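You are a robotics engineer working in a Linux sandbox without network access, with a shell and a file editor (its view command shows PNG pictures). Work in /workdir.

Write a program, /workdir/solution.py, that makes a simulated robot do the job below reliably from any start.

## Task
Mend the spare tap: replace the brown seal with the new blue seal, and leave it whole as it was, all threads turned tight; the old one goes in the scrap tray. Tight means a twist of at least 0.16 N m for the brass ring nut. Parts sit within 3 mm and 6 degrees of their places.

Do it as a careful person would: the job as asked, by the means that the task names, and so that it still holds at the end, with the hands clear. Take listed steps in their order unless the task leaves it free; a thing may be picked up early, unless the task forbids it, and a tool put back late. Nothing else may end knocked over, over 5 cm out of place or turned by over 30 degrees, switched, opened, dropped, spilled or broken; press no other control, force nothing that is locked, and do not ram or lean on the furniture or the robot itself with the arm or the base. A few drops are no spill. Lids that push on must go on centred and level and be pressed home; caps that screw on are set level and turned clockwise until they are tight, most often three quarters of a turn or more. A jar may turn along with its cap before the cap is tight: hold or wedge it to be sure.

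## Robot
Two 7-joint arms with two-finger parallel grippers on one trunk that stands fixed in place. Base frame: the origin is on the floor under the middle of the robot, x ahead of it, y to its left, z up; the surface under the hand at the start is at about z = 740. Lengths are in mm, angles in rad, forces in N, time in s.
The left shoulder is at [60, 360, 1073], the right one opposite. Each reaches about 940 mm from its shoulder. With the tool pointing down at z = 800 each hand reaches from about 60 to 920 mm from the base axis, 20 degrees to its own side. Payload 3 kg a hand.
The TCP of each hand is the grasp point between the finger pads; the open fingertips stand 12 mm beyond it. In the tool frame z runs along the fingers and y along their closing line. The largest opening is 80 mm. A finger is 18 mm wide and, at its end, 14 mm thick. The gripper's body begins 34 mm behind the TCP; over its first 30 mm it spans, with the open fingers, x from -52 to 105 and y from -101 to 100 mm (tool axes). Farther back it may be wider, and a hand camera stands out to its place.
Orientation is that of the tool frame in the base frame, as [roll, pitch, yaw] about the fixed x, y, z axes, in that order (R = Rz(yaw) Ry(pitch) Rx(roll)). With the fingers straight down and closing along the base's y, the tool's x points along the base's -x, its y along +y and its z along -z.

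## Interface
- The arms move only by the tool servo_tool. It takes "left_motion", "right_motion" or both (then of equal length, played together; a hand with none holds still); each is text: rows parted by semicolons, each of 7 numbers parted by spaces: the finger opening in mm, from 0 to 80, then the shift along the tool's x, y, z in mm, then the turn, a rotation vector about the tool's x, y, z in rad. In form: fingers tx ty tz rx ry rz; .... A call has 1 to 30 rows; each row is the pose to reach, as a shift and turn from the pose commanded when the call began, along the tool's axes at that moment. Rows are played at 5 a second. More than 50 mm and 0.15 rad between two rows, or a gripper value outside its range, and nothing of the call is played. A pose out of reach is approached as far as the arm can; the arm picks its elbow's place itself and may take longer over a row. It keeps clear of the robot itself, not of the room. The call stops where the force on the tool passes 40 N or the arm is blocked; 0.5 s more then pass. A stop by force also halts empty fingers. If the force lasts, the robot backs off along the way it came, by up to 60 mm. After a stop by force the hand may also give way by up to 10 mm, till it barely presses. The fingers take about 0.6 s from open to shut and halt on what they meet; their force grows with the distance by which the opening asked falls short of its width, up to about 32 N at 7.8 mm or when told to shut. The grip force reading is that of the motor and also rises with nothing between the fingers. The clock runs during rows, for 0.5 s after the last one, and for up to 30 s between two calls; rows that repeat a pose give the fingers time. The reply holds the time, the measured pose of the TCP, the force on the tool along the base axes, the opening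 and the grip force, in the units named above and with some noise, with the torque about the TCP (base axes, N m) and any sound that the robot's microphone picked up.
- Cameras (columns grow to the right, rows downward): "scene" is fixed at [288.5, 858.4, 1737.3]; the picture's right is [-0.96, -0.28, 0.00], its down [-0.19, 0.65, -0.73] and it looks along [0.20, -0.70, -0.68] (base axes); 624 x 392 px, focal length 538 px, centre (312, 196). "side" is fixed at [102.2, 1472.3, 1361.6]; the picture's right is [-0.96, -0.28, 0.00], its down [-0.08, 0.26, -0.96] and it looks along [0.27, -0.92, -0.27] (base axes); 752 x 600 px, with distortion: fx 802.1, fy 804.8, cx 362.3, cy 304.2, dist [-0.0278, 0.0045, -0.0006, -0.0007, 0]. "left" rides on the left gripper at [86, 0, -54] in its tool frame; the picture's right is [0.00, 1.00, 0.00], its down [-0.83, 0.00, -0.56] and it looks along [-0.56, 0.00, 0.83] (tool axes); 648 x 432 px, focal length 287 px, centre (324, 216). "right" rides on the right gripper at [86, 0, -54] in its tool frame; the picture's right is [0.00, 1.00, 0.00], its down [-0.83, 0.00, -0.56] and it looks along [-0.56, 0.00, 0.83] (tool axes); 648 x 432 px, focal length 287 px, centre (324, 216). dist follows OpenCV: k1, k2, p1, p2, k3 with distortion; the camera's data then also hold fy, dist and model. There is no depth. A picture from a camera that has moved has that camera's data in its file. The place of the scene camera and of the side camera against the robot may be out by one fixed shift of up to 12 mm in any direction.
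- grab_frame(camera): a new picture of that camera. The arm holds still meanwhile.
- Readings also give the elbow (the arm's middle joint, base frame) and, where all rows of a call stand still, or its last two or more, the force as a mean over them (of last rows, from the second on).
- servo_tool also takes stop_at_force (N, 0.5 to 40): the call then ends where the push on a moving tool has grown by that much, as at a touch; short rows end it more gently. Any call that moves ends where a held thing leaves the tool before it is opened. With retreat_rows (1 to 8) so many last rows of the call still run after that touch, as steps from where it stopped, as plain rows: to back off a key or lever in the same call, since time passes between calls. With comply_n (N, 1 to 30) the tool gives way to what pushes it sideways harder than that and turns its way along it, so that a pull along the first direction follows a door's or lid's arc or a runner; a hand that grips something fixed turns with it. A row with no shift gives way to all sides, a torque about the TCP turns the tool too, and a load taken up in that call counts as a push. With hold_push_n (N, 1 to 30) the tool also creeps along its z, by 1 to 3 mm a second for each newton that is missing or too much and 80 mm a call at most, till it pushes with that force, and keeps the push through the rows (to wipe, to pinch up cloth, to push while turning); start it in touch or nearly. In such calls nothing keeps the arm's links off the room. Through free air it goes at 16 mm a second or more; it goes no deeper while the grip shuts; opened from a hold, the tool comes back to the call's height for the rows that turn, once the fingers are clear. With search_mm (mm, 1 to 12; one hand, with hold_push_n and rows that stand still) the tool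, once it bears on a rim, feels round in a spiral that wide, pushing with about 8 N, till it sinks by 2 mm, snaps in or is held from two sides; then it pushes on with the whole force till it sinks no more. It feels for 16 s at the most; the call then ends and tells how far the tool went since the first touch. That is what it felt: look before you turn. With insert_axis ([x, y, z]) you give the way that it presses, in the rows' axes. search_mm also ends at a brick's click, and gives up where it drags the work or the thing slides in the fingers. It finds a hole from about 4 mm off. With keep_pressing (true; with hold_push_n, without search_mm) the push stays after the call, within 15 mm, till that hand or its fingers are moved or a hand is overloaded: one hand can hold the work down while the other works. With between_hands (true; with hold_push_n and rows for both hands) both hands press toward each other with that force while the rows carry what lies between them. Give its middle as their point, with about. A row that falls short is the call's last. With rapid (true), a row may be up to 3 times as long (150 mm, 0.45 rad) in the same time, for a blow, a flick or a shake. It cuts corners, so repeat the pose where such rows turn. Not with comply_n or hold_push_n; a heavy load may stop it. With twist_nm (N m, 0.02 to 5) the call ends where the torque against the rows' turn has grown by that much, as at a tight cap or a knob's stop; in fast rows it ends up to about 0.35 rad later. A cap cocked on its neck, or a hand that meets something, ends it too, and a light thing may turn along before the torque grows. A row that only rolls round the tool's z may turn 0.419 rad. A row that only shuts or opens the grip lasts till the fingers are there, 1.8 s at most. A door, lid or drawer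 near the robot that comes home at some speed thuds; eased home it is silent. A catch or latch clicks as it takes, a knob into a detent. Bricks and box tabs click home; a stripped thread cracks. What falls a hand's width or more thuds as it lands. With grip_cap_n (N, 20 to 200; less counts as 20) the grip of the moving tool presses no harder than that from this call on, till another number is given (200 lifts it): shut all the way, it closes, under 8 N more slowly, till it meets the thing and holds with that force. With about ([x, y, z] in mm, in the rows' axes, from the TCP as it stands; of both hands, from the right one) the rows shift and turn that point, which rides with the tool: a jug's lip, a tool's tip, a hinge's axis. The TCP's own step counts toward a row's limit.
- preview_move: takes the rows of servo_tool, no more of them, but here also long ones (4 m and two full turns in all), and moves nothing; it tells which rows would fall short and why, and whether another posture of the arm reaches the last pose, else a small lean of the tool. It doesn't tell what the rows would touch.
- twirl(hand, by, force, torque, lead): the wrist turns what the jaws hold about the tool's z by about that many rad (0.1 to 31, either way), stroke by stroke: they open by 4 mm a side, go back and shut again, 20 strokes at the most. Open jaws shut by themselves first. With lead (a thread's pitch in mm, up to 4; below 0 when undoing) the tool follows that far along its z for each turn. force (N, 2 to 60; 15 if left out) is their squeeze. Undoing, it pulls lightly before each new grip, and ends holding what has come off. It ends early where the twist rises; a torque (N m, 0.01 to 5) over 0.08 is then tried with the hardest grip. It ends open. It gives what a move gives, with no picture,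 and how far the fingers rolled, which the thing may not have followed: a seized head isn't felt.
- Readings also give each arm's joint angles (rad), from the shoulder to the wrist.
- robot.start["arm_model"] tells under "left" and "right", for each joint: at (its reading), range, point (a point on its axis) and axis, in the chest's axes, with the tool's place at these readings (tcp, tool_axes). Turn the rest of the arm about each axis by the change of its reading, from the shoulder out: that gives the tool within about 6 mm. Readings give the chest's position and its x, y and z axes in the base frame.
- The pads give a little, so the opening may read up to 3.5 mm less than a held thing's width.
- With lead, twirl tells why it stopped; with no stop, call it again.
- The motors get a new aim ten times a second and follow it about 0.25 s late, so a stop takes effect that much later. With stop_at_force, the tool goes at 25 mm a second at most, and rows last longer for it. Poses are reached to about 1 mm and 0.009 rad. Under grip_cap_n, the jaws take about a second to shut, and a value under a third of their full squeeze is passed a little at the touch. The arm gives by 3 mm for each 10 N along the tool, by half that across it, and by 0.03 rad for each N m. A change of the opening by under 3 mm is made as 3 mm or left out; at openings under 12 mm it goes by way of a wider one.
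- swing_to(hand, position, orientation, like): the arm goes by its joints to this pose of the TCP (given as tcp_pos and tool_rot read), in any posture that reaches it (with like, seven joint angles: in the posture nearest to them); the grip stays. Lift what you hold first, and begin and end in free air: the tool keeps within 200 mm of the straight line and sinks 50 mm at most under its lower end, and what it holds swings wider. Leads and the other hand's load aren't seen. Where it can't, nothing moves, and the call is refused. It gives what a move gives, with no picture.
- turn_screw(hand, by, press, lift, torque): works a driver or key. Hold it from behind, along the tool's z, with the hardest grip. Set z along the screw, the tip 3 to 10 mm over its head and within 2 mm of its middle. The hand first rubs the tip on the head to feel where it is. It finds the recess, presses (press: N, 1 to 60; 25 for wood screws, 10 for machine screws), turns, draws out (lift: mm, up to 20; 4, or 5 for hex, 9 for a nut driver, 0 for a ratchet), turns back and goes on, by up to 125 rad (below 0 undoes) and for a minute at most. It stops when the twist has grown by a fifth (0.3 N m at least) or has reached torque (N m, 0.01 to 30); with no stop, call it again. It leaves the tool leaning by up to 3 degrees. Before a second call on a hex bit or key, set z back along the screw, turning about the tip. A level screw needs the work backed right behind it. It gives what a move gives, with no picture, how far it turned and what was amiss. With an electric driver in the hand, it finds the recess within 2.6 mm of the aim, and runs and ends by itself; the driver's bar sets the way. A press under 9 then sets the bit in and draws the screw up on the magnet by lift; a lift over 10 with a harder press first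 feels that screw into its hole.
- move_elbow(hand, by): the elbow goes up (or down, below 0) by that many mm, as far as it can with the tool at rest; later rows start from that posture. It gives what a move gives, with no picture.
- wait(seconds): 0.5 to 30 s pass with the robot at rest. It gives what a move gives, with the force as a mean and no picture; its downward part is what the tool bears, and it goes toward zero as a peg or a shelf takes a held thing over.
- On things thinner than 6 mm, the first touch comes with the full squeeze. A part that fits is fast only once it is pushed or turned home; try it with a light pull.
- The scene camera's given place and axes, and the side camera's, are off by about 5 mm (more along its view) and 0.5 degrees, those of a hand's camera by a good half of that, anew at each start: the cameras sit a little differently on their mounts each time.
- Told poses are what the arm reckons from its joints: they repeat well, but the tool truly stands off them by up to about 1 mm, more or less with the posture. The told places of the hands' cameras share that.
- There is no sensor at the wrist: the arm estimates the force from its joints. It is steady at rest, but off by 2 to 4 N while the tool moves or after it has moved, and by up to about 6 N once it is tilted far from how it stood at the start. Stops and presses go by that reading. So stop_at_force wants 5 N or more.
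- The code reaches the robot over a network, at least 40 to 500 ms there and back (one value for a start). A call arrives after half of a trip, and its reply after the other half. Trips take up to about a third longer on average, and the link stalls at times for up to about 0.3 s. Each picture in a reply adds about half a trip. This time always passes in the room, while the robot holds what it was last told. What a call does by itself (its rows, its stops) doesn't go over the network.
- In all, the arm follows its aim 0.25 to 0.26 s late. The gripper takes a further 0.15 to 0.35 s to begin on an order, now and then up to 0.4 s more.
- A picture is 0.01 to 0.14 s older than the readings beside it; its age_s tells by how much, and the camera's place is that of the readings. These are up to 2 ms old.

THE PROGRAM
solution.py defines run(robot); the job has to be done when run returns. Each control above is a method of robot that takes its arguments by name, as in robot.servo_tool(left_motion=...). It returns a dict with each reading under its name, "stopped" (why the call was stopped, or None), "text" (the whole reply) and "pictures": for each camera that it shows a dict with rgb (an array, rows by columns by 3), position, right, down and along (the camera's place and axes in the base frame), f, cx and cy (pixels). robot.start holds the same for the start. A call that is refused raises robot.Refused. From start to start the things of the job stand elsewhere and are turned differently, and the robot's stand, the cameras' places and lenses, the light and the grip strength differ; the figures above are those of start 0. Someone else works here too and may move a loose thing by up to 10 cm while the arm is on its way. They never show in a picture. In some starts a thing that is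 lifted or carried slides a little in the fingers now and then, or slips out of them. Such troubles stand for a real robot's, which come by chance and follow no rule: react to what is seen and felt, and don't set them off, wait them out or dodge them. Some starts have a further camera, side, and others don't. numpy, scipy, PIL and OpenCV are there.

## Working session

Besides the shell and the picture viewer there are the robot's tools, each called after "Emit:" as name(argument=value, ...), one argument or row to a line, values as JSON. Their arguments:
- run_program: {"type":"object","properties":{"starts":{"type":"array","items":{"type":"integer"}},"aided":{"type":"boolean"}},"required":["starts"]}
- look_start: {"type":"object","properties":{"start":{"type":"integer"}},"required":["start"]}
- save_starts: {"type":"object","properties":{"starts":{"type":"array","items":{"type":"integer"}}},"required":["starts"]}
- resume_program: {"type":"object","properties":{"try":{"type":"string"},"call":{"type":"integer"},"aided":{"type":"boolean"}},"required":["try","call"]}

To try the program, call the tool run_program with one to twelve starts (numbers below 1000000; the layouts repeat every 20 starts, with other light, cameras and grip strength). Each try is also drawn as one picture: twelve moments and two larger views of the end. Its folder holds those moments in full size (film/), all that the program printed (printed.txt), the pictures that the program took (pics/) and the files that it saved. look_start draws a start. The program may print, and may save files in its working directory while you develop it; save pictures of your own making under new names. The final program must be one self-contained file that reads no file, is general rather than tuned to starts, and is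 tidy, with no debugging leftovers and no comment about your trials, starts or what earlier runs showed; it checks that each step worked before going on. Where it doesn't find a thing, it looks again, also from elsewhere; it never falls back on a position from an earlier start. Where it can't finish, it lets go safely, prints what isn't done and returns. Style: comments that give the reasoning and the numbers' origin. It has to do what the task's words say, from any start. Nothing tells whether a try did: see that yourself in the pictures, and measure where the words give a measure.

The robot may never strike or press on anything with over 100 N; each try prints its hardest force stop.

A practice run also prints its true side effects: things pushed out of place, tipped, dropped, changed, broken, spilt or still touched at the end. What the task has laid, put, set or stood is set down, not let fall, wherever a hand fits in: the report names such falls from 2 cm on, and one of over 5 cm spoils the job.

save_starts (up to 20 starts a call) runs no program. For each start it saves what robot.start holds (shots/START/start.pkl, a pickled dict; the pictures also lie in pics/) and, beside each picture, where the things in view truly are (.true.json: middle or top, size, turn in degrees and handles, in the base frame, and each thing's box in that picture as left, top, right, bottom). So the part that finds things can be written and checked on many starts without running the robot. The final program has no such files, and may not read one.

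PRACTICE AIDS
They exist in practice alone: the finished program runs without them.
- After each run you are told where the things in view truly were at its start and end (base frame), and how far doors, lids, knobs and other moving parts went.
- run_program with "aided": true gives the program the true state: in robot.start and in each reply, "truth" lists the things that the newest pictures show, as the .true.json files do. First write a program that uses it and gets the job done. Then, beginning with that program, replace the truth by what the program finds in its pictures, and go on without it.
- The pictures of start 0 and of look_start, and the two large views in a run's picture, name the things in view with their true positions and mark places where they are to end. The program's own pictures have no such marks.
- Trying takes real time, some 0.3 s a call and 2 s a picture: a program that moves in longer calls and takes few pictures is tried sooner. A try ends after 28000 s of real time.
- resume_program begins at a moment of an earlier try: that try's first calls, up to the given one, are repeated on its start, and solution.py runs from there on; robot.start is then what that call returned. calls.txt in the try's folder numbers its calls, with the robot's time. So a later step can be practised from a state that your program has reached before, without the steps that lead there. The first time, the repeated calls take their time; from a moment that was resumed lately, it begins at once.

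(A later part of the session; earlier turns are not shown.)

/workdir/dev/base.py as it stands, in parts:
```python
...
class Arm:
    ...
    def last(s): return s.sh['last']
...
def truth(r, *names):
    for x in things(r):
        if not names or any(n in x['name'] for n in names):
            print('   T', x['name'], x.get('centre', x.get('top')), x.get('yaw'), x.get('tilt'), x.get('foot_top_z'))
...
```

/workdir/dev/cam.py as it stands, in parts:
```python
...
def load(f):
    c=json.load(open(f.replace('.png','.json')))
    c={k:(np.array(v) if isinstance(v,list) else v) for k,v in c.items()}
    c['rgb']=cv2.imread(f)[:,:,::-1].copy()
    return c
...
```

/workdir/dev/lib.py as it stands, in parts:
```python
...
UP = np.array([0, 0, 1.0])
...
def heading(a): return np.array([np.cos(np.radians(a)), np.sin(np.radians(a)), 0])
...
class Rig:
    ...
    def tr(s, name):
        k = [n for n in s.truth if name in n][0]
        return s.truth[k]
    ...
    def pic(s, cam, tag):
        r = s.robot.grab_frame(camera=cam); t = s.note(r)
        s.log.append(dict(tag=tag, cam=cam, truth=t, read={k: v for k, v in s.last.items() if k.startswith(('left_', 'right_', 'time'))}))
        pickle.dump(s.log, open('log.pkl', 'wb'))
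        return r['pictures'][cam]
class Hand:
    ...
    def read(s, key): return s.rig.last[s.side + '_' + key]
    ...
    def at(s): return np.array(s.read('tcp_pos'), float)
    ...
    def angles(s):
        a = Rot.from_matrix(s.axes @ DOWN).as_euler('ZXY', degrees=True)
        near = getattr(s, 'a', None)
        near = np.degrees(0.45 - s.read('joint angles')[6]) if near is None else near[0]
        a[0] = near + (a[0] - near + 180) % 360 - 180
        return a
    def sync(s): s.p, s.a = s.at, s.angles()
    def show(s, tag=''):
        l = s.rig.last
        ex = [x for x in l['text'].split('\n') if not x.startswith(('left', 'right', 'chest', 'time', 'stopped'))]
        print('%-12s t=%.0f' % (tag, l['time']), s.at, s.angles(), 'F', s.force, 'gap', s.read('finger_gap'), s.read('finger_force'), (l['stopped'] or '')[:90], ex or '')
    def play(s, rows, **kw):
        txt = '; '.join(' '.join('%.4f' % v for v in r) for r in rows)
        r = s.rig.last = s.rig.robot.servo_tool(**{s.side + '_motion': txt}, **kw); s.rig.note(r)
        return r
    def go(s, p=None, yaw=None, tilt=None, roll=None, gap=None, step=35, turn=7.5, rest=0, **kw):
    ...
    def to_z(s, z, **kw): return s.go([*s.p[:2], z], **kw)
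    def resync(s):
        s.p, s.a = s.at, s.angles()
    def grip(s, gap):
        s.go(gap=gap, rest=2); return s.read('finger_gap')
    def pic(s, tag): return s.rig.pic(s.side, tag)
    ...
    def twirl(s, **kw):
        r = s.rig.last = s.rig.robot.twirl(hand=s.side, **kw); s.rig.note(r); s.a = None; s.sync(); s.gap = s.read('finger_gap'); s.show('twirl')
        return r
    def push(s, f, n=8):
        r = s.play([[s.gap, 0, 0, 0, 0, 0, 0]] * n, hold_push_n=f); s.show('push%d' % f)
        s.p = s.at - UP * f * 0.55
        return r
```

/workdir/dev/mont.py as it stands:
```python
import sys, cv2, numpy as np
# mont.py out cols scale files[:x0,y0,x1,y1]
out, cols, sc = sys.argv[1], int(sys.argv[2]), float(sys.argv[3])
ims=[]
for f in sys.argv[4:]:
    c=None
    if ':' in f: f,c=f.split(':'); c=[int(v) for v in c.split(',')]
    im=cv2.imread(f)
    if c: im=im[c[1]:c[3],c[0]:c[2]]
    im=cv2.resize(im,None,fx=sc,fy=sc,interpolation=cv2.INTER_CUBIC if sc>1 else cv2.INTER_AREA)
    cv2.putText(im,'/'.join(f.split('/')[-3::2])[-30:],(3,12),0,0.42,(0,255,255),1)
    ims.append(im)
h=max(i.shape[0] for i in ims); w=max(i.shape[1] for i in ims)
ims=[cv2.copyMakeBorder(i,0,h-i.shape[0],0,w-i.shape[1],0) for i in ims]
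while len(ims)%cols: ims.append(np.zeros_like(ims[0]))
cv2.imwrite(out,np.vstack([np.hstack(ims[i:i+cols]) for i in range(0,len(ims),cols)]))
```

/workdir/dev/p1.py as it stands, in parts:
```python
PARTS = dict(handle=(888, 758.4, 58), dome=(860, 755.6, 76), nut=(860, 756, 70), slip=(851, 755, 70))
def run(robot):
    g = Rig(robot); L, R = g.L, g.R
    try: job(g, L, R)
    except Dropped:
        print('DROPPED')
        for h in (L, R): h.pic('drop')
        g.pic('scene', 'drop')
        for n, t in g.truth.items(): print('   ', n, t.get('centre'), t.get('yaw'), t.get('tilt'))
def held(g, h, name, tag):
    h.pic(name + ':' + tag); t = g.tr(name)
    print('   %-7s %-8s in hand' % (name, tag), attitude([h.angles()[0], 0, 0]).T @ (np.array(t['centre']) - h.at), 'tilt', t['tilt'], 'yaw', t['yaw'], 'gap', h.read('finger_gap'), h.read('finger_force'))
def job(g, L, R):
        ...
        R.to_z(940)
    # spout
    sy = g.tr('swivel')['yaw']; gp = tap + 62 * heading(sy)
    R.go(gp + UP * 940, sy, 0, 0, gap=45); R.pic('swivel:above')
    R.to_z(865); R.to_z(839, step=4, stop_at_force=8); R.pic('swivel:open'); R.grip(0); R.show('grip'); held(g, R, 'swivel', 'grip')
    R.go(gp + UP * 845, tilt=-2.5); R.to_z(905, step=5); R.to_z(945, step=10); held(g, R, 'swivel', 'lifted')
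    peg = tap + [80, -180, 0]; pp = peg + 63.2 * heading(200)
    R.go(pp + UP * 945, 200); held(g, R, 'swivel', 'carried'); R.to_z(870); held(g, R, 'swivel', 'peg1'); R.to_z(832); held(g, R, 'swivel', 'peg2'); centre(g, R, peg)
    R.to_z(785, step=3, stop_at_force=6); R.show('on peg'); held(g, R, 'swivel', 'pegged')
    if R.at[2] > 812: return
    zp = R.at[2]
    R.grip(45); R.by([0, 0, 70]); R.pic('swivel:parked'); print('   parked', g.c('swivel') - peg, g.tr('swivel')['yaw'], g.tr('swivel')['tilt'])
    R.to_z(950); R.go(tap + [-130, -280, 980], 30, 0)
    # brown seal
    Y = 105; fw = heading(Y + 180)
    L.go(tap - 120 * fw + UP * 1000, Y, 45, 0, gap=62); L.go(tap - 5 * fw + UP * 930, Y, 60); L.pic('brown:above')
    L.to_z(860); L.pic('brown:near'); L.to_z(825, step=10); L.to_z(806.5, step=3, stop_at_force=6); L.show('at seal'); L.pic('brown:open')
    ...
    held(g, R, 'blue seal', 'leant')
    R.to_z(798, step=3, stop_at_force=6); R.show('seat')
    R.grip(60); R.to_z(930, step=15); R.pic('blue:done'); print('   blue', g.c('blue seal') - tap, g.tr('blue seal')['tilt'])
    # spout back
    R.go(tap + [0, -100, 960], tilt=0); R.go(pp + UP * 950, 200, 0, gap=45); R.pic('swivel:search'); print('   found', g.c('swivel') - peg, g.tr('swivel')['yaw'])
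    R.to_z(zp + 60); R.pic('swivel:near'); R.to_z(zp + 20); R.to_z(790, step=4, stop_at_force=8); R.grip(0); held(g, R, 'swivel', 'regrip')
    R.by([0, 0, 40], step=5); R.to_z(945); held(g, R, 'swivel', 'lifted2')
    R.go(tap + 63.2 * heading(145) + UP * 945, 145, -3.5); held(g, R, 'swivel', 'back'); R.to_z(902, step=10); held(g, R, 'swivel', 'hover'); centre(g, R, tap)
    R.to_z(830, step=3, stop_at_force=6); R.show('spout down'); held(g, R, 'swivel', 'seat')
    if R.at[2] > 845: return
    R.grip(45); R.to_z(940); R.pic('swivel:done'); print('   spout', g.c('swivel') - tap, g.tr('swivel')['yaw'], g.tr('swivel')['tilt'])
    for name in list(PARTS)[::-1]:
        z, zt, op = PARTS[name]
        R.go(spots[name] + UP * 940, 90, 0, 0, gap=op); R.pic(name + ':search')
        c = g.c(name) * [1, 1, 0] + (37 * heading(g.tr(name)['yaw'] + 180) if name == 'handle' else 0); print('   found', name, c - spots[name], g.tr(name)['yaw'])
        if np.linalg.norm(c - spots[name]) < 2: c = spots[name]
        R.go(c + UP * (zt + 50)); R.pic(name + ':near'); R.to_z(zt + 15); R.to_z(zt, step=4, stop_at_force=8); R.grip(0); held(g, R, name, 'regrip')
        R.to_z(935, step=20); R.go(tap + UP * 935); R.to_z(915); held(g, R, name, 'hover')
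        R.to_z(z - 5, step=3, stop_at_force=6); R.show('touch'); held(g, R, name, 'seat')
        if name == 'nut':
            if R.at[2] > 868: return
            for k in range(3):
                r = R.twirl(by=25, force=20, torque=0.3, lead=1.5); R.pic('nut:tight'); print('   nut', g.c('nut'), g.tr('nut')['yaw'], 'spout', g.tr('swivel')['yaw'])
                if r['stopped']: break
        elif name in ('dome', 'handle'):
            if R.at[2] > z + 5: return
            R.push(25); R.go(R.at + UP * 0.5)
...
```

Emit:
resume_program(
  try="036_start2",
  call=182,
  aided=true,
)

```text
start 2: the program ran to its end; ended at 412 s after 54 calls; force stops 0; side effects: mt nut is still touched; picture: runs/037_start2/film.png
truly, at the start (base frame, mm): foot gasket middle [685.0, -200.0, 777.0], turned -90.0 degrees; foot flange middle [685.0, -200.0, 785.0], turned -90.0 degrees; blue seal middle [602.0, -139.0, 756.0], turned -109.0 degrees; swivel spout middle [621.0, -155.0, 839.0], turned 145.0 degrees; slip ring middle [685.0, -200.0, 840.0], turned -90.0 degrees; dome cover middle [685.0, -200.0, 856.0], turned -90.0 degrees; chrome handle middle [685.0, -237.0, 887.0], turned -90.0 degrees; brown seal middle [685.0, -200.0, 795.0], turned -90.0 degrees; scrap top [755.0, 10.0, 744.0], turned -90.0 degrees; blue knob middle [575.0, 290.0, 753.0], turned -90.0 degrees; swan neck spout middle [675.0, 279.0, 810.0], turned -90.0 degrees; clear housing middle [565.0, 380.0, 804.0], turned -90.0 degrees; ring rest middle [625.0, -73.0, 746.0], turned -109.0 degrees; clear housing middle [665.0, 380.0, 804.0], turned -90.0 degrees; scrap tray middle [755.0, 10.0, 751.0], turned -90.0 degrees; clear housing middle [765.0, 380.0, 804.0],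 turned -90.0 degrees
truly, at the end (base frame, mm): foot gasket middle [685.0, -200.0, 777.0], turned -90.0 degrees; foot flange middle [685.0, -200.0, 785.0], turned -90.0 degrees; blue seal middle [686.0, -200.0, 795.0], turned -169.0 degrees; swivel spout middle [620.0, -155.0, 838.0], turned 146.0 degrees; slip ring middle [685.0, -200.0, 840.0], turned -86.0 degrees; valve cartridge middle [685.0, -200.0, 853.0], turned -90.0 degrees; brass ring nut middle [686.0, -199.0, 863.0], turned 79.0 degrees; dome cover middle [536.0, -445.0, 752.0], turned -90.0 degrees; chrome handle middle [537.0, -557.0, 758.0], turned -89.0 degrees; brown seal middle [753.0, 10.0, 748.0], turned -88.0 degrees; scrap top [756.0, 10.0, 744.0], turned -90.0 degrees; ring rest middle [627.0, -69.0, 746.0], turned -109.0 degrees; leaflet middle [926.0, -228.0, 873.0], turned -89.0 degrees; scrap tray middle [756.0, 10.0, 751.0], turned -90.0 degrees; clear housing middle [565.0, 380.0, 804.0], turned -90.0 degrees; clear housing middle [665.0, 380.0, 804.0], turned -90.0 degrees
   found [-75. -27. 791.] -160.0
   swivel  regrip   in hand [-16.63   0.97  -1.9 ] tilt 3 yaw -159.0 gap 18.9 35.2
   swivel  lifted2  in hand [-17.69   1.19  -1.9 ] tilt 3 yaw -159.0 gap 18.9 34.9
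   swivel  back     in hand [-17.91  -0.71  -3.1 ] tilt 1 yaw 146.0 gap 18.9 34.8
   swivel  hover    in hand [-18.01  -0.57  -3.1 ] tilt 1 yaw 146.0 gap 18.9 34.9
   centre [ 1.17 -3.27 -0.  ]
spout down   t=371 [ 634.4 -166.6  837.3] [145.28   0.02  -3.5 ] F [-1.5 -0.4 -1.1] gap 18.9 35.2 stopped in row 24 (right hand): the force on the tool changed by as much as was asked; the 
   swivel  seat     in hand [-17.05  -1.08  -2.7 ] tilt 1 yaw 146.0 gap 18.9 35.2
   spout [-65.  45. 838.] 146.0 2
   found slip [0. 0. 0.] -83.0
   slip    regrip   in hand [ 0.  -0.3 10.8] tilt 0 yaw -82.0 gap 49.5 34.9
   slip    hover    in hand [-0.3 -0.4  9.9] tilt 0 yaw -82.0 gap 49.5 35.1
touch        t=392 [ 685.2 -199.6  868.3] [90.22  0.09 -0.11] F [0.3 0.4 2.2] gap 49.5 35.4 stopped in row 17 (right hand): the force on the tool changed by as much as was asked; the 
   slip    seat     in hand [ 0.4 -0.8 10.3] tilt 0 yaw -82.0 gap 49.5 35.4
   done slip [  0.   0. 840.] -86.0 2
   found nut [2. 0. 0.] 79.0
   nut     regrip   in hand [ 0.9 -0.6  7.1] tilt 0 yaw 79.0 gap 48.8 34.9
   nut     hover    in hand [ 1.1 -0.9  8. ] tilt 0 yaw 79.0 gap 48.8 35.2
touch        t=412 [ 685.2 -199.1  869.5] [90.1  -0.03  0.  ] F [-0.7  1.1  1.5] gap 48.8 35.0 stopped in row 18 (right hand): the force on the tool changed by as much as was asked; the 
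   nut     seat     in hand [-0.1 -0.8  6.5] tilt 0 yaw 79.0 gap 48.8 35.0
```

```bash
cd /workdir && sed -n '196,236p' runs/037_start2/calls.txt | tr '\n' ';'; cat > /tmp/t.py <<'E'
def job(g, L, R):
    tap = np.array([685., -200, 0]); R.gap = 0; R.a[:] = [90, 0, 0]
    for off in [(0, 0), (-1, 0), (-2, 0), (1, 0), (0, 1), (0, -1), (0, 2), (0, -2)]:
        R.go(tap + [*off, 875]); R.to_z(846, step=3, stop_at_force=6); print(off, R.at, R.force); R.to_z(875)
    for off in [(2.5, 0), (0, 2.5), (0, -2.5), (-3, 2)]:
        R.go(tap + [*off, 875]); R.to_z(846, step=3, stop_at_force=6); R.show('touch'); t0 = g.last['time']
        r = R.play([[0, 0, 0, 0, 0, 0, 0]] * 5, hold_push_n=8, search_mm=4); R.show('search'); print(r['stopped'], g.last['time'] - t0)
        R.sync(); held(g, R, 'slip', 'after'); R.go([*R.at[:2], 875], 90, 0, 0)
E
python3 - <<'E'
s=open('/workdir/dev/p1.py').read()
open('/workdir/solution.py','w').write(open('/workdir/dev/lib.py').read()+s+open('/tmp/t.py').read())
E
```

```text
196 362.9 s servo_tool;197 363.0 s grab_frame;198 364.6 s servo_tool;199 364.8 s grab_frame;200 365.6 s servo_tool;201 371.0 s servo_tool;202 371.1 s grab_frame;203 372.7 s servo_tool;204 373.9 s servo_tool;205 374.0 s grab_frame;206 376.5 s servo_tool;207 376.6 s grab_frame;208 378.1 s servo_tool;209 378.2 s grab_frame;210 379.0 s servo_tool;211 380.4 s servo_tool;212 382.2 s servo_tool;213 382.3 s grab_frame;214 384.8 s servo_tool;215 386.6 s servo_tool;216 387.4 s servo_tool;217 387.5 s grab_frame;218 391.6 s servo_tool;219 391.7 s grab_frame;220 393.2 s servo_tool;221 394.4 s servo_tool;222 394.5 s grab_frame;223 396.5 s servo_tool;224 396.6 s grab_frame;225 398.1 s servo_tool;226 398.2 s grab_frame;227 399.1 s servo_tool;228 400.4 s servo_tool;229 402.0 s servo_tool;230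 402.1 s grab_frame;231 404.7 s servo_tool;232 406.7 s servo_tool;233 407.5 s servo_tool;234 407.6 s grab_frame;235 411.8 s servo_tool;236 411.9 s grab_frame;
```

Emit:
resume_program(
  try="037_start2",
  call=217,
  aided=true,
)

```text
start 2: the program ran to its end; ended at 451 s after 44 calls; force stops 0; side effects: mt slip is still touched; picture: runs/038_start2/film.png
truly, at the start (base frame, mm): foot gasket middle [685.0, -200.0, 777.0], turned -90.0 degrees; foot flange middle [685.0, -200.0, 785.0], turned -90.0 degrees; blue seal middle [602.0, -139.0, 756.0], turned -109.0 degrees; swivel spout middle [621.0, -155.0, 839.0], turned 145.0 degrees; slip ring middle [685.0, -200.0, 840.0], turned -90.0 degrees; dome cover middle [685.0, -200.0, 856.0], turned -90.0 degrees; chrome handle middle [685.0, -237.0, 887.0], turned -90.0 degrees; brown seal middle [685.0, -200.0, 795.0], turned -90.0 degrees; scrap top [755.0, 10.0, 744.0], turned -90.0 degrees; blue knob middle [575.0, 290.0, 753.0], turned -90.0 degrees; swan neck spout middle [675.0, 279.0, 810.0], turned -90.0 degrees; clear housing middle [565.0, 380.0, 804.0], turned -90.0 degrees; ring rest middle [625.0, -73.0, 746.0], turned -109.0 degrees; clear housing middle [665.0, 380.0, 804.0], turned -90.0 degrees; scrap tray middle [755.0, 10.0, 751.0], turned -90.0 degrees; clear housing middle [765.0, 380.0, 804.0], turned -90.0 degrees
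truly, at the end (base frame, mm): foot gasket middle [685.0, -200.0, 777.0], turned -90.0 degrees; foot flange middle [685.0, -200.0, 785.0], turned -90.0 degrees; blue seal middle [686.0, -200.0, 795.0], turned -168.0 degrees; swivel spout middle [620.0, -156.0, 838.0], turned 146.0 degrees; slip ring middle [685.0, -201.0, 864.0], turned -79.0 degrees; valve cartridge middle [685.0, -200.0, 853.0], turned -90.0 degrees; brass ring nut middle [537.0, -370.0, 748.0], turned 79.0 degrees; dome cover middle [536.0, -445.0, 752.0], turned -90.0 degrees; chrome handle middle [537.0, -557.0, 758.0], turned -89.0 degrees; brown seal middle [753.0, 10.0, 748.0], turned -88.0 degrees; scrap top [756.0, 10.0, 744.0], turned -90.0 degrees; ring rest middle [627.0, -69.0, 746.0], turned -109.0 degrees; leaflet middle [926.0, -228.0, 873.0], turned -89.0 degrees; scrap tray middle [756.0, 10.0, 751.0], turned -90.0 degrees; clear housing middle [565.0, 380.0, 804.0], turned -90.0 degrees; clear housing middle [665.0, 380.0, 804.0], turned -90.0 degrees
): the force on the tool changed by as much as was asked; the  
search       t=425 [ 684.7 -200.1  849.3] [90.16 -0.72  0.29] F [-1.2  0.5  4.7] gap 49.2 34.2 stopped in row 5 (right hand): it sank and bears again, or is held from two sides; the com ['the right tool went since the first touch: [-3.2, 0.0, -19.2]']
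stopped in row 5 (right hand): it sank and bears again, or is held from two sides; the commanded pose is now the measured one 5.599999999999966
   slip    after    in hand [-0.1 -1.3  9.3] tilt 0 yaw -80.0 gap 49.2 34.2
touch        t=428 [ 685.6 -197.6  868.1] [90.16  0.21  0.17] F [-0.8 -0.5  1.9] gap 49.2 34.5 stopped in row 4 (right hand): the force on the tool changed by as much as was asked; the  
search       t=432 [ 684.7 -200.1  849.6] [90.1  -0.89 -0.4 ] F [-1.2  0.2  4.1] gap 49.2 34.3 stopped in row 5 (right hand): it sank and bears again, or is held from two sides; the com ['the right tool went since the first touch: [-0.8, -2.9, -18.3]']
stopped in row 5 (right hand): it sank and bears again, or is held from two sides; the commanded pose is now the measured one 4.699999999999989
   slip    after    in hand [-0.1 -1.3  9.6] tilt 1 yaw -80.0 gap 49.2 34.3
touch        t=436 [ 685.7 -202.4  868.5] [90.1   0.21  0.  ] F [-0.2  1.3  1.4] gap 49.2 33.8 stopped in row 4 (right hand): the force on the tool changed by as much as was asked; the  
search       t=442 [ 684.9 -200.1  848.6] [89.88 -0.38  0.63] F [-0.9  0.2  3.6] gap 49.2 34.3 stopped in row 5 (right hand): it sank and bears again, or is held from two sides; the com ['the right tool went since the first touch: [-0.8, 2.5, -19.6]']
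stopped in row 5 (right hand): it sank and bears again, or is held from two sides; the commanded pose is now the measured one 6.099999999999966
   slip    after    in hand [-0.1 -1.1  8.6] tilt 0 yaw -79.0 gap 49.2 34.3
touch        t=445 [ 682.1 -198.3  868. ] [89.87  0.03 -0.  ] F [-0.5  0.5  3. ] gap 49.2 34.3 stopped in row 4 (right hand): the force on the tool changed by as much as was asked; the  
search       t=450 [ 684.9 -200.1  849.2] [90.1  -0.61 -0.23] F [-0.1 -0.6  4.4] gap 49.2 34.3 stopped in row 5 (right hand): it sank and bears again, or is held from two sides; the com ['the right tool went since the first touch: [2.4, -2.0, -18.8]']
stopped in row 5 (right hand): it sank and bears again, or is held from two sides; the commanded pose is now the measured one 5.0
   slip    after    in hand [-0.1 -0.1  9.2] tilt 1 yaw -79.0 gap 49.2 34.3
```

```bash
cd /workdir && head -9 runs/038_start2/printed.txt | cut -c1-120; cat > /tmp/t.py <<'E'
def srch(g, R, f=8, w=4):
    t0 = g.last['time']; r = R.play([[0, 0, 0, 0, 0, 0, 0]] * 5, hold_push_n=f, search_mm=w)
    print('   search %.0fs' % (g.last['time'] - t0), R.at, R.angles(), R.force, R.read('finger_gap'), (r['stopped'] or '')[28:80], [x[-24:] for x in r['text'].split('\n') if 'first touch' in x or 'heard' in x]); R.sync()
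def job(g, L, R):
    tap = np.array([685., -200, 0]); R.gap = 0; R.a[:] = [90, 0, 0]
    spots = {n: tap + [-150, y, 0] for n, y in zip(PARTS, (-320, -245, -170, -100))}
    for name in ('nut', 'dome', 'handle'):
        z, zt, op = PARTS[name]
        if name != 'nut':
            R.go(spots[name] + UP * 940, 90, 0, 0, gap=op); R.pic(name + ':search')
            c = g.c(name) * [1, 1, 0] + (37 * heading(g.tr(name)['yaw'] + 180) if name == 'handle' else 0)
            R.go(c + UP * (zt + 50)); R.to_z(zt + 15); R.to_z(zt, step=4, stop_at_force=8); R.grip(0); held(g, R, name, 'regrip')
            R.to_z(935, step=20); R.go(tap + UP * 935); R.to_z(915); held(g, R, name, 'hover')
        top = dict(nut=878, dome=882, handle=910)[name]
        for off in [(2.5, 0), (0, 2.5), (0, -2.5), (-2.5, 2), (0, 0)]:
            R.go([*R.at[:2], top], 90, 0, 0, step=5); R.go(tap + [*off, top]); R.to_z(z - 5, step=3, stop_at_force=6); print(name, off, 'touch', R.at)
            srch(g, R); held(g, R, name, 'after')
        if name == 'nut':
            R.go(R.at + UP * 1, 90, 0, 0)
            for k in range(3):
                r = R.twirl(by=25, force=20, torque=0.3, lead=1.5); R.pic('nut:tight'); print('   nut', g.c('nut'), g.tr('nut')['yaw'], 'spout', g.tr('swivel')['yaw'], r['stopped'])
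                if r['stopped']: break
        else:
            R.push(25); R.go(R.at + UP * 0.5)
        R.grip(op); R.to_z(940); R.resync(); R.pic(name + ':done'); print('   done', name, g.c(name) - tap, g.tr(name)['yaw'], g.tr(name)['tilt'])
E
python3 - <<'E'
s=open('/workdir/dev/p1.py').read()
open('/workdir/solution.py','w').write(open('/workdir/dev/lib.py').read()+s+open('/tmp/t.py').read())
E
```

```text
(0, 0) [ 684.9 -199.7  850.4] [-0.4  0.9  4.7]
(-1, 0) [ 684.9 -199.5  849.9] [0.2 0.6 4. ]
(-2, 0) [ 683.6 -199.7  849.9] [ 0.1 -1.   4.7]
(1, 0) [ 686.6 -199.3  869.1] [ 0.6 -1.3  2.2]
(0, 1) [ 684.8 -198.5  867.3] [-0.3  1.1  2.3]
(0, -1) [ 684.5 -201.   871.5] [-0.8  0.1  1.1]
(0, 2) [ 684.8 -197.3  867. ] [-0.1 -1.3  2.3]
(0, -2) [ 685.  -201.4  871. ] [-1.   1.3  2.2]
touch        t=419 [ 688.  -200.2  868.4] [90.16 -0.21  0.  ] F [-0.7 -0.6  1.2] gap 49.2 34.7 stopped in row 5 (right h
```

Emit:
resume_program(
  try="037_start2",
  call=234,
  aided=true,
)

```text
start 2: the program ran to its end; ended at 707 s after 113 calls; force stops 0; side effects: none; picture: runs/039_start2/film.png
truly, at the start (base frame, mm): foot gasket middle [685.0, -200.0, 777.0], turned -90.0 degrees; foot flange middle [685.0, -200.0, 785.0], turned -90.0 degrees; blue seal middle [602.0, -139.0, 756.0], turned -109.0 degrees; swivel spout middle [621.0, -155.0, 839.0], turned 145.0 degrees; slip ring middle [685.0, -200.0, 840.0], turned -90.0 degrees; dome cover middle [685.0, -200.0, 856.0], turned -90.0 degrees; chrome handle middle [685.0, -237.0, 887.0], turned -90.0 degrees; brown seal middle [685.0, -200.0, 795.0], turned -90.0 degrees; scrap top [755.0, 10.0, 744.0], turned -90.0 degrees; blue knob middle [575.0, 290.0, 753.0], turned -90.0 degrees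; swan neck spout middle [675.0, 279.0, 810.0], turned -90.0 degrees; clear housing middle [565.0, 380.0, 804.0], turned -90.0 degrees; ring rest middle [625.0, -73.0, 746.0], turned -109.0 degrees; clear housing middle [665.0, 380.0, 804.0], turned -90.0 degrees; scrap tray middle [755.0, 10.0, 751.0], turned -90.0 degrees; clear housing middle [765.0, 380.0, 804.0], turned -90.0 degrees
truly, at the end (base frame, mm): foot gasket middle [685.0, -200.0, 777.0], turned -90.0 degrees; foot flange middle [685.0, -200.0, 785.0], turned -90.0 degrees; blue seal middle [685.0, -200.0, 795.0], turned -170.0 degrees; swivel spout middle [621.0, -155.0, 839.0], turned 144.0 degrees; slip ring middle [685.0, -200.0, 839.0], turned -103.0 degrees; valve cartridge middle [685.0, -200.0, 853.0], turned -83.0 degrees; brass ring nut middle [685.0, -200.0, 852.0], turned 78.0 degrees; dome cover middle [685.0, -200.0, 856.0], turned -92.0 degrees; chrome handle middle [686.0, -237.0, 887.0], turned -88.0 degrees; brown seal middle [753.0, 10.0, 748.0], turned -88.0 degrees; scrap top [756.0, 10.0, 744.0], turned -90.0 degrees; ring rest middle [627.0, -69.0, 746.0], turned -109.0 degrees; leaflet middle [926.0, -228.0, 873.0], turned -89.0 degrees; clear housing middle [565.0, 380.0, 804.0], turned -90.0 degrees; scrap tray middle [756.0, 10.0, 751.0], turned -90.0 degrees; clear housing middle [665.0, 380.0, 804.0], turned -90.0 degrees
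andle  regrip   in hand [36.7  -1.41  0.1 ] tilt 1 yaw -90.0 gap 37.7 35.2
   handle  hover    in hand [36.9   0.37  0.3 ] tilt 1 yaw -90.0 gap 37.7 34.6
handle (2.5, 0) touch [ 687.9 -200.7  900.6]
   search 5s [ 685.1 -201.6  887.8] [90.1   0.21  0.11] [-0.8  0.6  2.5] 37.7 ): it sank and bears again, or is held from two side ['uch: [-3.0, -1.0, -12.6]']
   handle  after    in hand [36.4   0.17 -0.2 ] tilt 1 yaw -90.0 gap 37.7 35.4
handle (0, 2.5) touch [ 684.8 -197.4  900.7]
   search 4s [ 684.2 -199.6  887.7] [90.1   0.21  0.52] [-1.2 -1.3  3.3] 37.7 ): it sank and bears again, or is held from two side ['uch: [-1.1, -2.3, -12.7]']
   handle  after    in hand [36.4  -0.74 -0.3 ] tilt 0 yaw -90.0 gap 37.7 35.0
handle (0, -2.5) touch [ 684.9 -201.7  887.9]
   search 17s [ 682.5 -200.2  888.1] [90.93 -1.41  1.09] [10.5 -4.6  7.9] 37.7  [' touch: [-2.4, 1.7, 0.2]']
   handle  after    in hand [36.82 -0.9  -0.9 ] tilt 2 yaw -89.0 gap 37.7 34.9
OFF [-4.4  4.1 -5.5] t=670 [ 678.1 -196.1  904.5] [90.5   0.89 -0.06] F [ 0.4 -1.3 -0.6] gap 37.5 34.7  
time: 670.1
left_tcp_pos: [479.6, 379.0, 1079.2]
left_tool_rot: [-3.14, -0.354, -3.14]
left_force: [-0.7, 1.1, -0.4]
left_torque: [-0.17, -0.11, 0.02]
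left_finger_gap: 58.0
left_finger_force: 0.0
left_joint angles: [0.23, -0.176, -0.257, 2.196, -0.047, 1.471, 0.002]
left_elbow: [87.0, 375.1, 1398.1]
right_tcp_pos: [678.1, -196.1, 904.5]
right_tool_rot: [3.126, 0.001, -1.562]
right_force: [0.4, -1.3, -0.6]
right_torque: [0.0, 0.07, -0.12]
right_finger_gap: 37.5
right_finger_force: 34.7
right_joint angles: [0.124, 0.482, 0.147, 1.848, -0.084, 0.834, -1.267]
right_elbow: [275.1, -321.0, 1315.1]
right joints allow a turn about the tool's z of: [3.84, -2.793]
chest position: [-0.0, -0.0, 1073.0]
chest axes: [[1.0, 0.0, -0.0001], [0.0, 1.0, 0.0], [0.0001, 0.0, 1.0]]
handle (-2.5, 2) touch [ 683.  -198.3  900.8]
   search 6s [ 685.5 -201.2  888. ] [90.62  1.24 -0.29] [-1.5 -0.3  2.8] 37.7 ): it sank and bears again, or is held from two side ['ouch: [2.3, -3.1, -12.7]']
   handle  after    in hand [36.8 -0.1  0. ] tilt 0 yaw -89.0 gap 37.7 34.9
handle (0, 0) touch [ 684.7 -200.5  888.1]
   search 17s [ 685.4 -198.6  888. ] [90.62  0.09  0.23] [-7.8 -1.6 10.2] 37.7  ['t touch: [0.6, 1.8, 0.0]']
   handle  after    in hand [36.4  -0.21 -2.  ] tilt 2 yaw -89.0 gap 37.7 35.3
push25       t=703 [ 685.7 -199.2  886.4] [90.5  -0.03  0.11] F [-10.5  -4.   21.6] gap 37.7 35.2  ['heard: snap']
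   done handle [  1. -37. 887.] -88.0 0
```

```bash
cd /workdir && cut -c1-220 runs/039_start2/printed.txt | head -40
```

```text
nut (2.5, 0) touch [ 687.6 -199.5  870.4]
   search 4s [ 684.3 -199.6  863.7] [90.1  -0.09  0.06] [-0.5  1.7  1.8] 48.8 ): it sank and bears again, or is held from two side ['touch: [-3.2, 0.0, -6.6]']
   nut     after    in hand [ 0.4 -0.7  6.7] tilt 0 yaw 79.0 gap 48.8 35.4
nut (0, 2.5) touch [ 684.8 -198.   870.3]
   search 4s [ 684.3 -200.   864. ] [90.1  -0.03 -0.52] [0.7 1.1 1.7] 48.8 ): it sank and bears again, or is held from two side ['ouch: [-0.5, -2.1, -6.4]']
   nut     after    in hand [ 0.  -0.7  7. ] tilt 0 yaw 78.0 gap 48.8 34.4
nut (0, -2.5) touch [ 685.3 -203.2  871. ]
   search 5s [ 684.2 -200.   864.4] [90.1  -0.09 -0.11] [0.  0.8 1.9] 48.8 ): it sank and bears again, or is held from two side ['touch: [-1.2, 2.9, -6.5]']
   nut     after    in hand [ 0.  -0.8  7.4] tilt 0 yaw 78.0 gap 48.8 34.5
nut (-2.5, 2) touch [ 682.8 -198.1  871. ]
   search 5s [ 684.4 -200.   864.5] [90.1  -0.38  0.17] [0.5 1.1 3.4] 48.8 ): it sank and bears again, or is held from two side ['touch: [1.3, -1.9, -6.5]']
   nut     after    in hand [ 0.  -0.6  7.5] tilt 0 yaw 79.0 gap 48.8 35.0
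nut (0, 0) touch [ 685.  -199.3  870.1]
   search 17s [ 684.3 -200.1  864.5] [90.79  0.21  0.23] [4.8 5.2 6.7] 48.8  [' touch: [0.0, 0.0, -0.3]']
   nut     after    in hand [-0.09 -0.7   7.5 ] tilt 0 yaw 79.0 gap 48.8 35.2
twirl        t=542 [ 685.3 -201.8  862.9] [-36.59   0.09  -0.11] F [ 0.7 -0.1  0.2] gap 73.6 0.1 the twist at the wrist rose to the torque asked for ['fingers rolled: 18.361', 'strokes: 8']
   nut [ 685. -200.  852.] 78.0 spout 144.0 the twist at the wrist rose to the torque asked for
   done nut [  0.   0. 852.] 78.0 0
   dome    regrip   in hand [ 0.7 -0.6  3.3] tilt 0 yaw -90.0 gap 56.1 35.0
   dome    hover    in hand [1.3 0.2 3.1] tilt 0 yaw -90.0 gap 56.1 34.4
dome (2.5, 0) touch [ 687.2 -199.5  875.5]
   search 5s [ 685.  -200.1  866.8] [89.87 -0.32 -0.57] [1.1 1.4 3.7] 56.1 ): it sank and bears again, or is held from two side ['ouch: [-2.3, -0.6, -8.7]']
   dome    after    in hand [ 0.9 -0.   2.8] tilt 8 yaw -90.0 gap 56.1 34.6
dome (0, 2.5) touch [ 685.2 -197.3  874.8]
   search 8s [ 685.  -198.8  859.3] [89.19 -0.21 -0.11] [-0.4 -1.1  3.6] 56.1 ): it sank and bears again, or is held from two side ['touch: [0.0, -0.8, -6.4]']
   dome    after    in hand [ 1.2  -0.02  2.3 ] tilt 0 yaw -91.0 gap 56.1 35.0
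dome (0, -2.5) touch [ 685.8 -202.9  880. ]
   search 4s [ 686.5 -201.8  874.2] [90.4   0.89 -0.52] [-0.3  2.   1.9] 56.1 ): it sank and bears again, or is held from two side [' touch: [0.2, 0.8, -5.8]']
   dome    after    in hand [1.2  0.51 2.2 ] tilt 2 yaw -90.0 gap 56.1 35.0
dome (-2.5, 2) touch [ 682.2 -198.3  874.8]
   search 5s [ 684.5 -198.8  859. ] [90.45  0.21 -0.17] [0.1 1.  2.6] 56.1 ): it sank and bears again, or is held from two side ['ouch: [1.7, -0.8, -15.6]']
   dome    after    in hand [ 1.2  -0.49  2.  ] tilt 0 yaw -90.0 gap 56.1 35.4
dome (0, 0) touch [ 684.9 -199.6  873.9]
   search 7s [ 684.7 -199.1  859.4] [88.27 -0.84 -0.17] [0.2 0.7 1.6] 56.1 ): it sank and bears again, or is held from two side ['touch: [-0.4, -0.1, 0.3]']
   dome    after    in hand [ 0.89 -0.33  2.4 ] tilt 1 yaw -92.0 gap 56.1 34.8
push25       t=610 [ 684.9 -198.6  855. ] [88.38 -0.72 -0.17] F [-9.8 -0.6 25.9] gap 56.4 34.9  ['heard: snap']
   done dome [  0.   0. 856.] -92.0 0
   handle  regrip   in hand [36.7  -1.41  0.1 ] tilt 1 yaw -90.0 gap 37.7 35.2
   handle  hover    in hand [36.9   0.37  0.3 ] tilt 1 yaw -90.0 gap 37.7 34.6
handle (2.5, 0) touch [ 687.9 -200.7  900.6]
```

```bash
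cd /workdir && python3 - <<'E'
import pickle
for l in pickle.load(open('runs/039_start2/log.pkl','rb')):
    t=l['truth']; print(l['tag'],{k[:6]:(v['yaw'],v['tilt'],v['centre']) for k,v in t.items() if 'cartr' in k or 'slip' in k})
E
python3 dev/mont.py /tmp/m.png 2 1.5 runs/035_start2/pics/012_right.png runs/035_start2/pics/002_left.png runs/035_start2/pics/007_right.png runs/035_start2/pics/008_scene.png
```

```text
nut:after {'slip r': (-86.0, 2, [685.0, -200.0, 840.0]), 'valve ': (-90.0, 0, [685.0, -200.0, 853.0])}
nut:after {'slip r': (-86.0, 2, [685.0, -200.0, 840.0]), 'valve ': (-90.0, 0, [685.0, -200.0, 853.0])}
nut:after {'slip r': (-86.0, 2, [685.0, -200.0, 840.0]), 'valve ': (-90.0, 0, [685.0, -200.0, 853.0])}
nut:after {'slip r': (-86.0, 2, [685.0, -200.0, 840.0]), 'valve ': (-90.0, 0, [685.0, -200.0, 853.0])}
nut:after {'slip r': (-86.0, 2, [685.0, -200.0, 840.0]), 'valve ': (-90.0, 0, [685.0, -200.0, 853.0])}
nut:tight {'slip r': (-103.0, 1, [685.0, -201.0, 840.0]), 'valve ': (-90.0, 0, [685.0, -200.0, 853.0])}
nut:done {'slip r': (-103.0, 1, [685.0, -201.0, 840.0]), 'valve ': (-90.0, 0, [685.0, -200.0, 853.0])}
dome:search {'slip r': (-103.0, 1, [685.0, -201.0, 840.0]), 'valve ': (-90.0, 0, [685.0, -200.0, 853.0])}
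dome:regrip {'slip r': (-103.0, 1, [685.0, -201.0, 840.0]), 'valve ': (-90.0, 0, [685.0, -200.0, 853.0])}
dome:hover {'slip r': (-103.0, 1, [685.0, -201.0, 840.0]), 'valve ': (-90.0, 0, [685.0, -200.0, 853.0])}
dome:after {'slip r': (-103.0, 1, [685.0, -201.0, 839.0]), 'valve ': (-91.0, 0, [685.0, -200.0, 853.0])}
dome:after {'slip r': (-103.0, 1, [685.0, -200.0, 839.0]), 'valve ': (-91.0, 0, [685.0, -200.0, 853.0])}
dome:after {'slip r': (-103.0, 1, [685.0, -200.0, 839.0]), 'valve ': (-91.0, 0, [685.0, -200.0, 853.0])}
dome:after {'slip r': (-103.0, 1, [685.0, -200.0, 839.0]), 'valve ': (-91.0, 0, [685.0, -200.0, 853.0])}
dome:after {'slip r': (-103.0, 1, [685.0, -200.0, 839.0]), 'valve ': (-91.0, 0, [685.0, -200.0, 853.0])}
dome:done {'slip r': (-103.0, 1, [685.0, -200.0, 839.0]), 'valve ': (-91.0, 0, [685.0, -200.0, 853.0])}
handle:search {'slip r': (-103.0, 1, [685.0, -200.0, 839.0]), 'valve ': (-91.0, 0, [685.0, -200.0, 853.0])}
handle:regrip {'slip r': (-103.0, 1, [685.0, -200.0, 839.0]), 'valve ': (-91.0, 0, [685.0, -200.0, 853.0])}
handle:hover {'slip r': (-103.0, 1, [685.0, -200.0, 839.0]), 'valve ': (-91.0, 0, [685.0, -200.0, 853.0])}
handle:after {'slip r': (-103.0, 1, [685.0, -200.0, 839.0]), 'valve ': (-88.0, 1, [685.0, -201.0, 853.0])}
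handle:after {'slip r': (-103.0, 1, [685.0, -200.0, 839.0]), 'valve ': (-85.0, 0, [685.0, -199.0, 853.0])}
handle:after {'slip r': (-103.0, 1, [685.0, -200.0, 839.0]), 'valve ': (-86.0, 2, [684.0, -200.0, 853.0])}
handle:after {'slip r': (-103.0, 1, [685.0, -200.0, 839.0]), 'valve ': (-85.0, 0, [685.0, -200.0, 853.0])}
handle:after {'slip r': (-103.0, 1, [685.0, -200.0, 839.0]), 'valve ': (-84.0, 2, [685.0, -199.0, 853.0])}
handle:done {'slip r': (-103.0, 1, [685.0, -200.0, 839.0]), 'valve ': (-83.0, 0, [685.0, -200.0, 853.0])}
```

View /tmp/m.png

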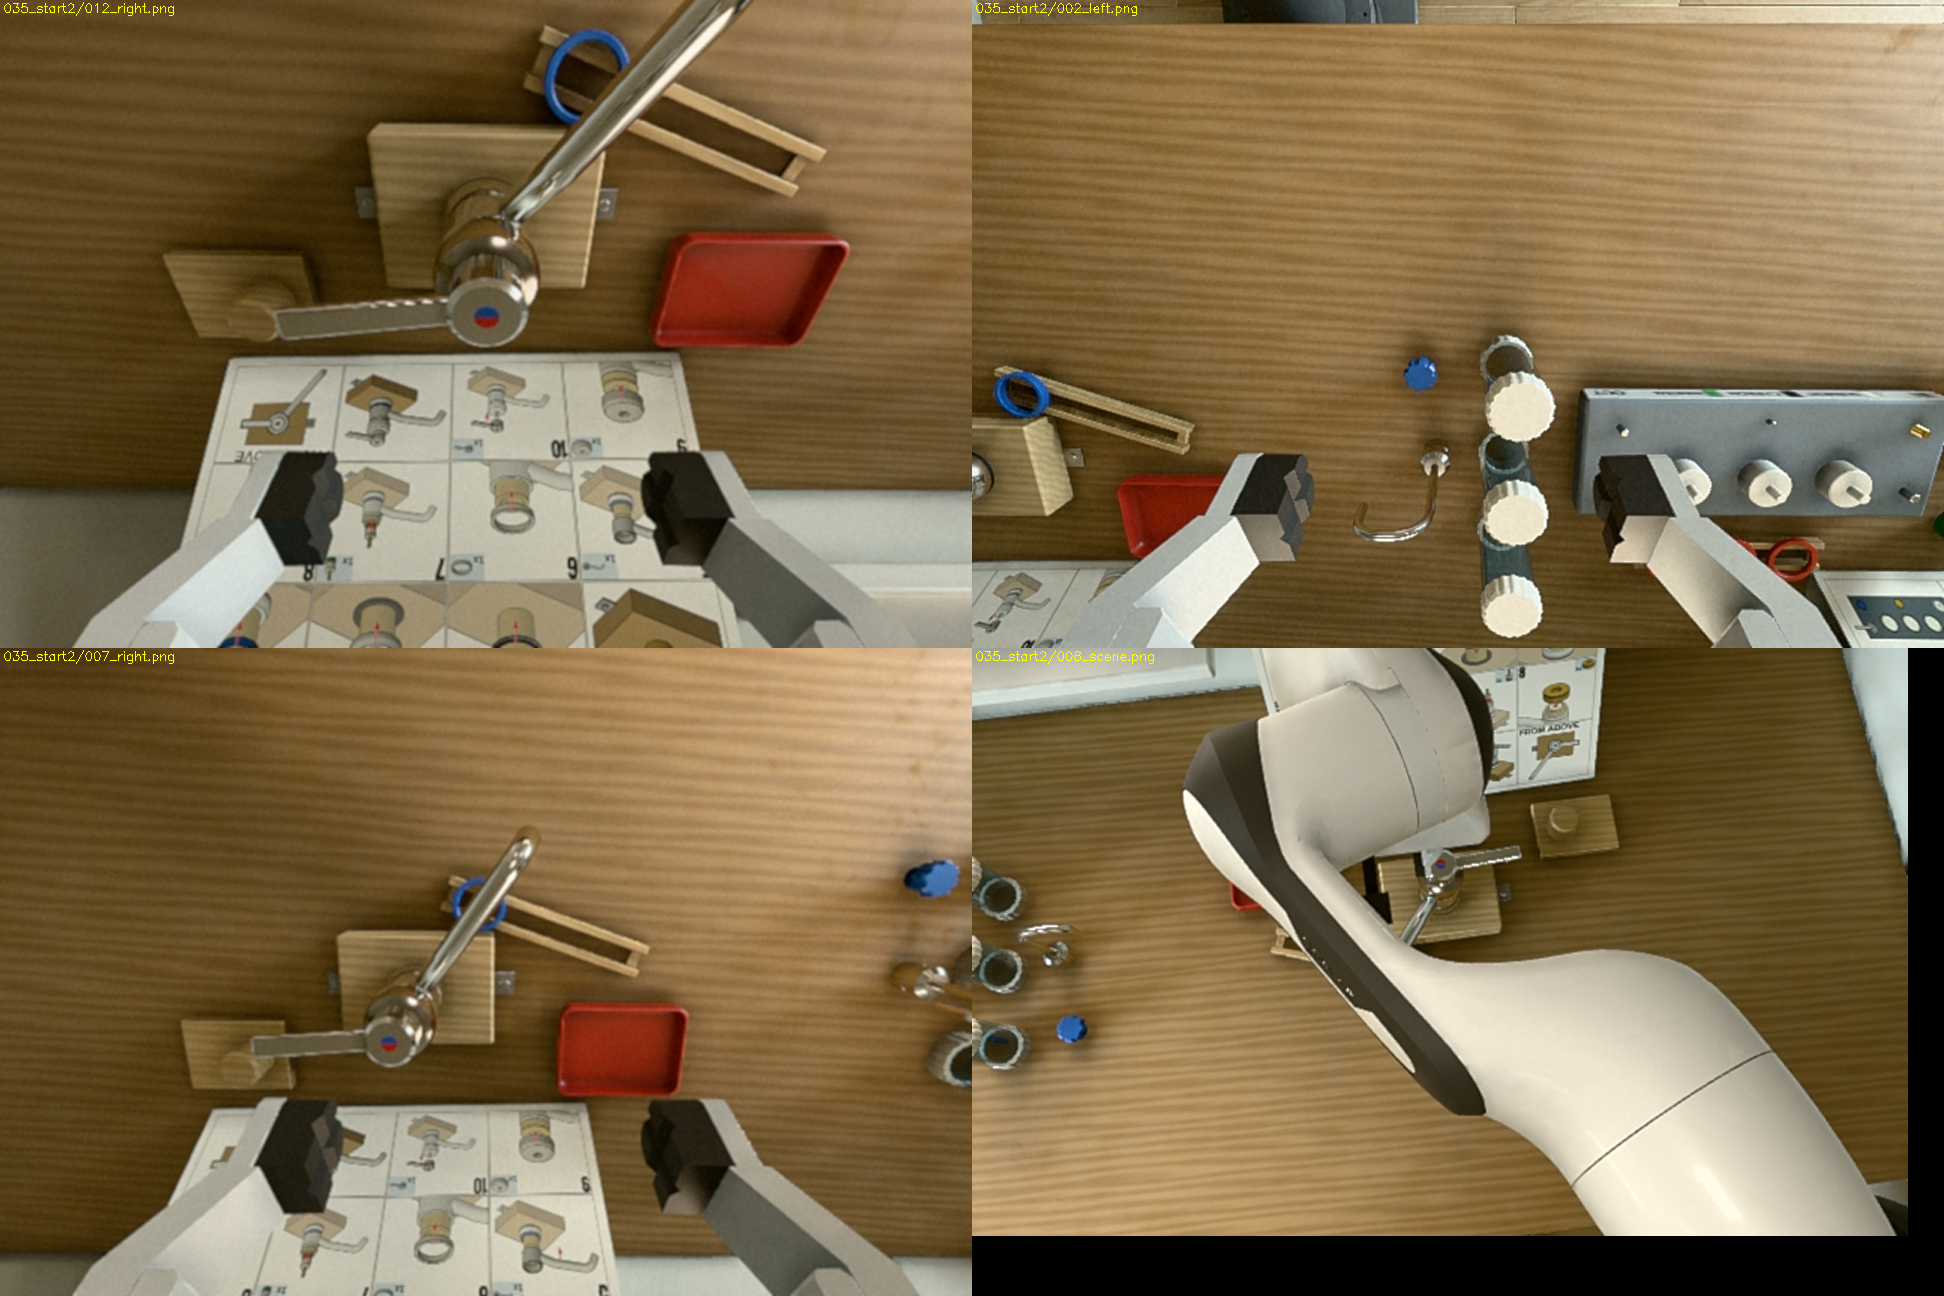

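```bash
cd /workdir && python3 - <<'E'
s=open('/workdir/dev/p1.py').read()
s=s.replace("R.to_z(785, step=3, stop_at_force=6); R.show('on peg');","seat(g, R, 790, 796); R.show('on peg');")
s=s.replace("R.to_z(830, step=3, stop_at_force=6); R.show('spout down');","seat(g, R, 837, 841); R.show('spout down');")
s=s.replace("R.to_z(z - 5, step=3, stop_at_force=6); R.show('touch');","seat(g, R, z, z + dict(nut=7, dome=3, handle=4, slip=2)[name]); R.show('touch');")
s=s.replace("R.push(25); R.go(R.at + UP * 0.5)","R.push(25); R.go(R.at + UP * 0.5); R.sync()")
s=s.replace("    try: job(g, L, R)\n","    try: job(g, L, R); print('END')\n")
s=s.replace("def run(robot):\n","def run(robot):\n    import sys\n    out = sys.stdout; sys.stdout = f = open('out.txt', 'w')\n    try: run2(robot)\n    finally: sys.stdout = out; f.close(); print(open('out.txt').read()[-400:])\ndef run2(robot):\n")
s=s.replace("        for n, t in g.truth.items(): print('   ', n, t.get('centre'), t.get('yaw'), t.get('tilt'))\n","")
s+='''
def seat(g, R, z, ok):
    for k in range(3):
        R.to_z(z - 8, step=3, stop_at_force=6); print('   touch', R.at, R.force)
        if R.at[2] < ok: return True
        R.play([[0, 0, 0, 0, 0, 0, 0]] * 5, hold_push_n=8, search_mm=4); R.show('search'); R.sync()
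        if R.at[2] < ok: return True
'''
open('/workdir/dev/p1.py','w').write(s)
open('/workdir/solution.py','w').write(open('/workdir/dev/lib.py').read()+s)
E
```

```text
(no output)
```

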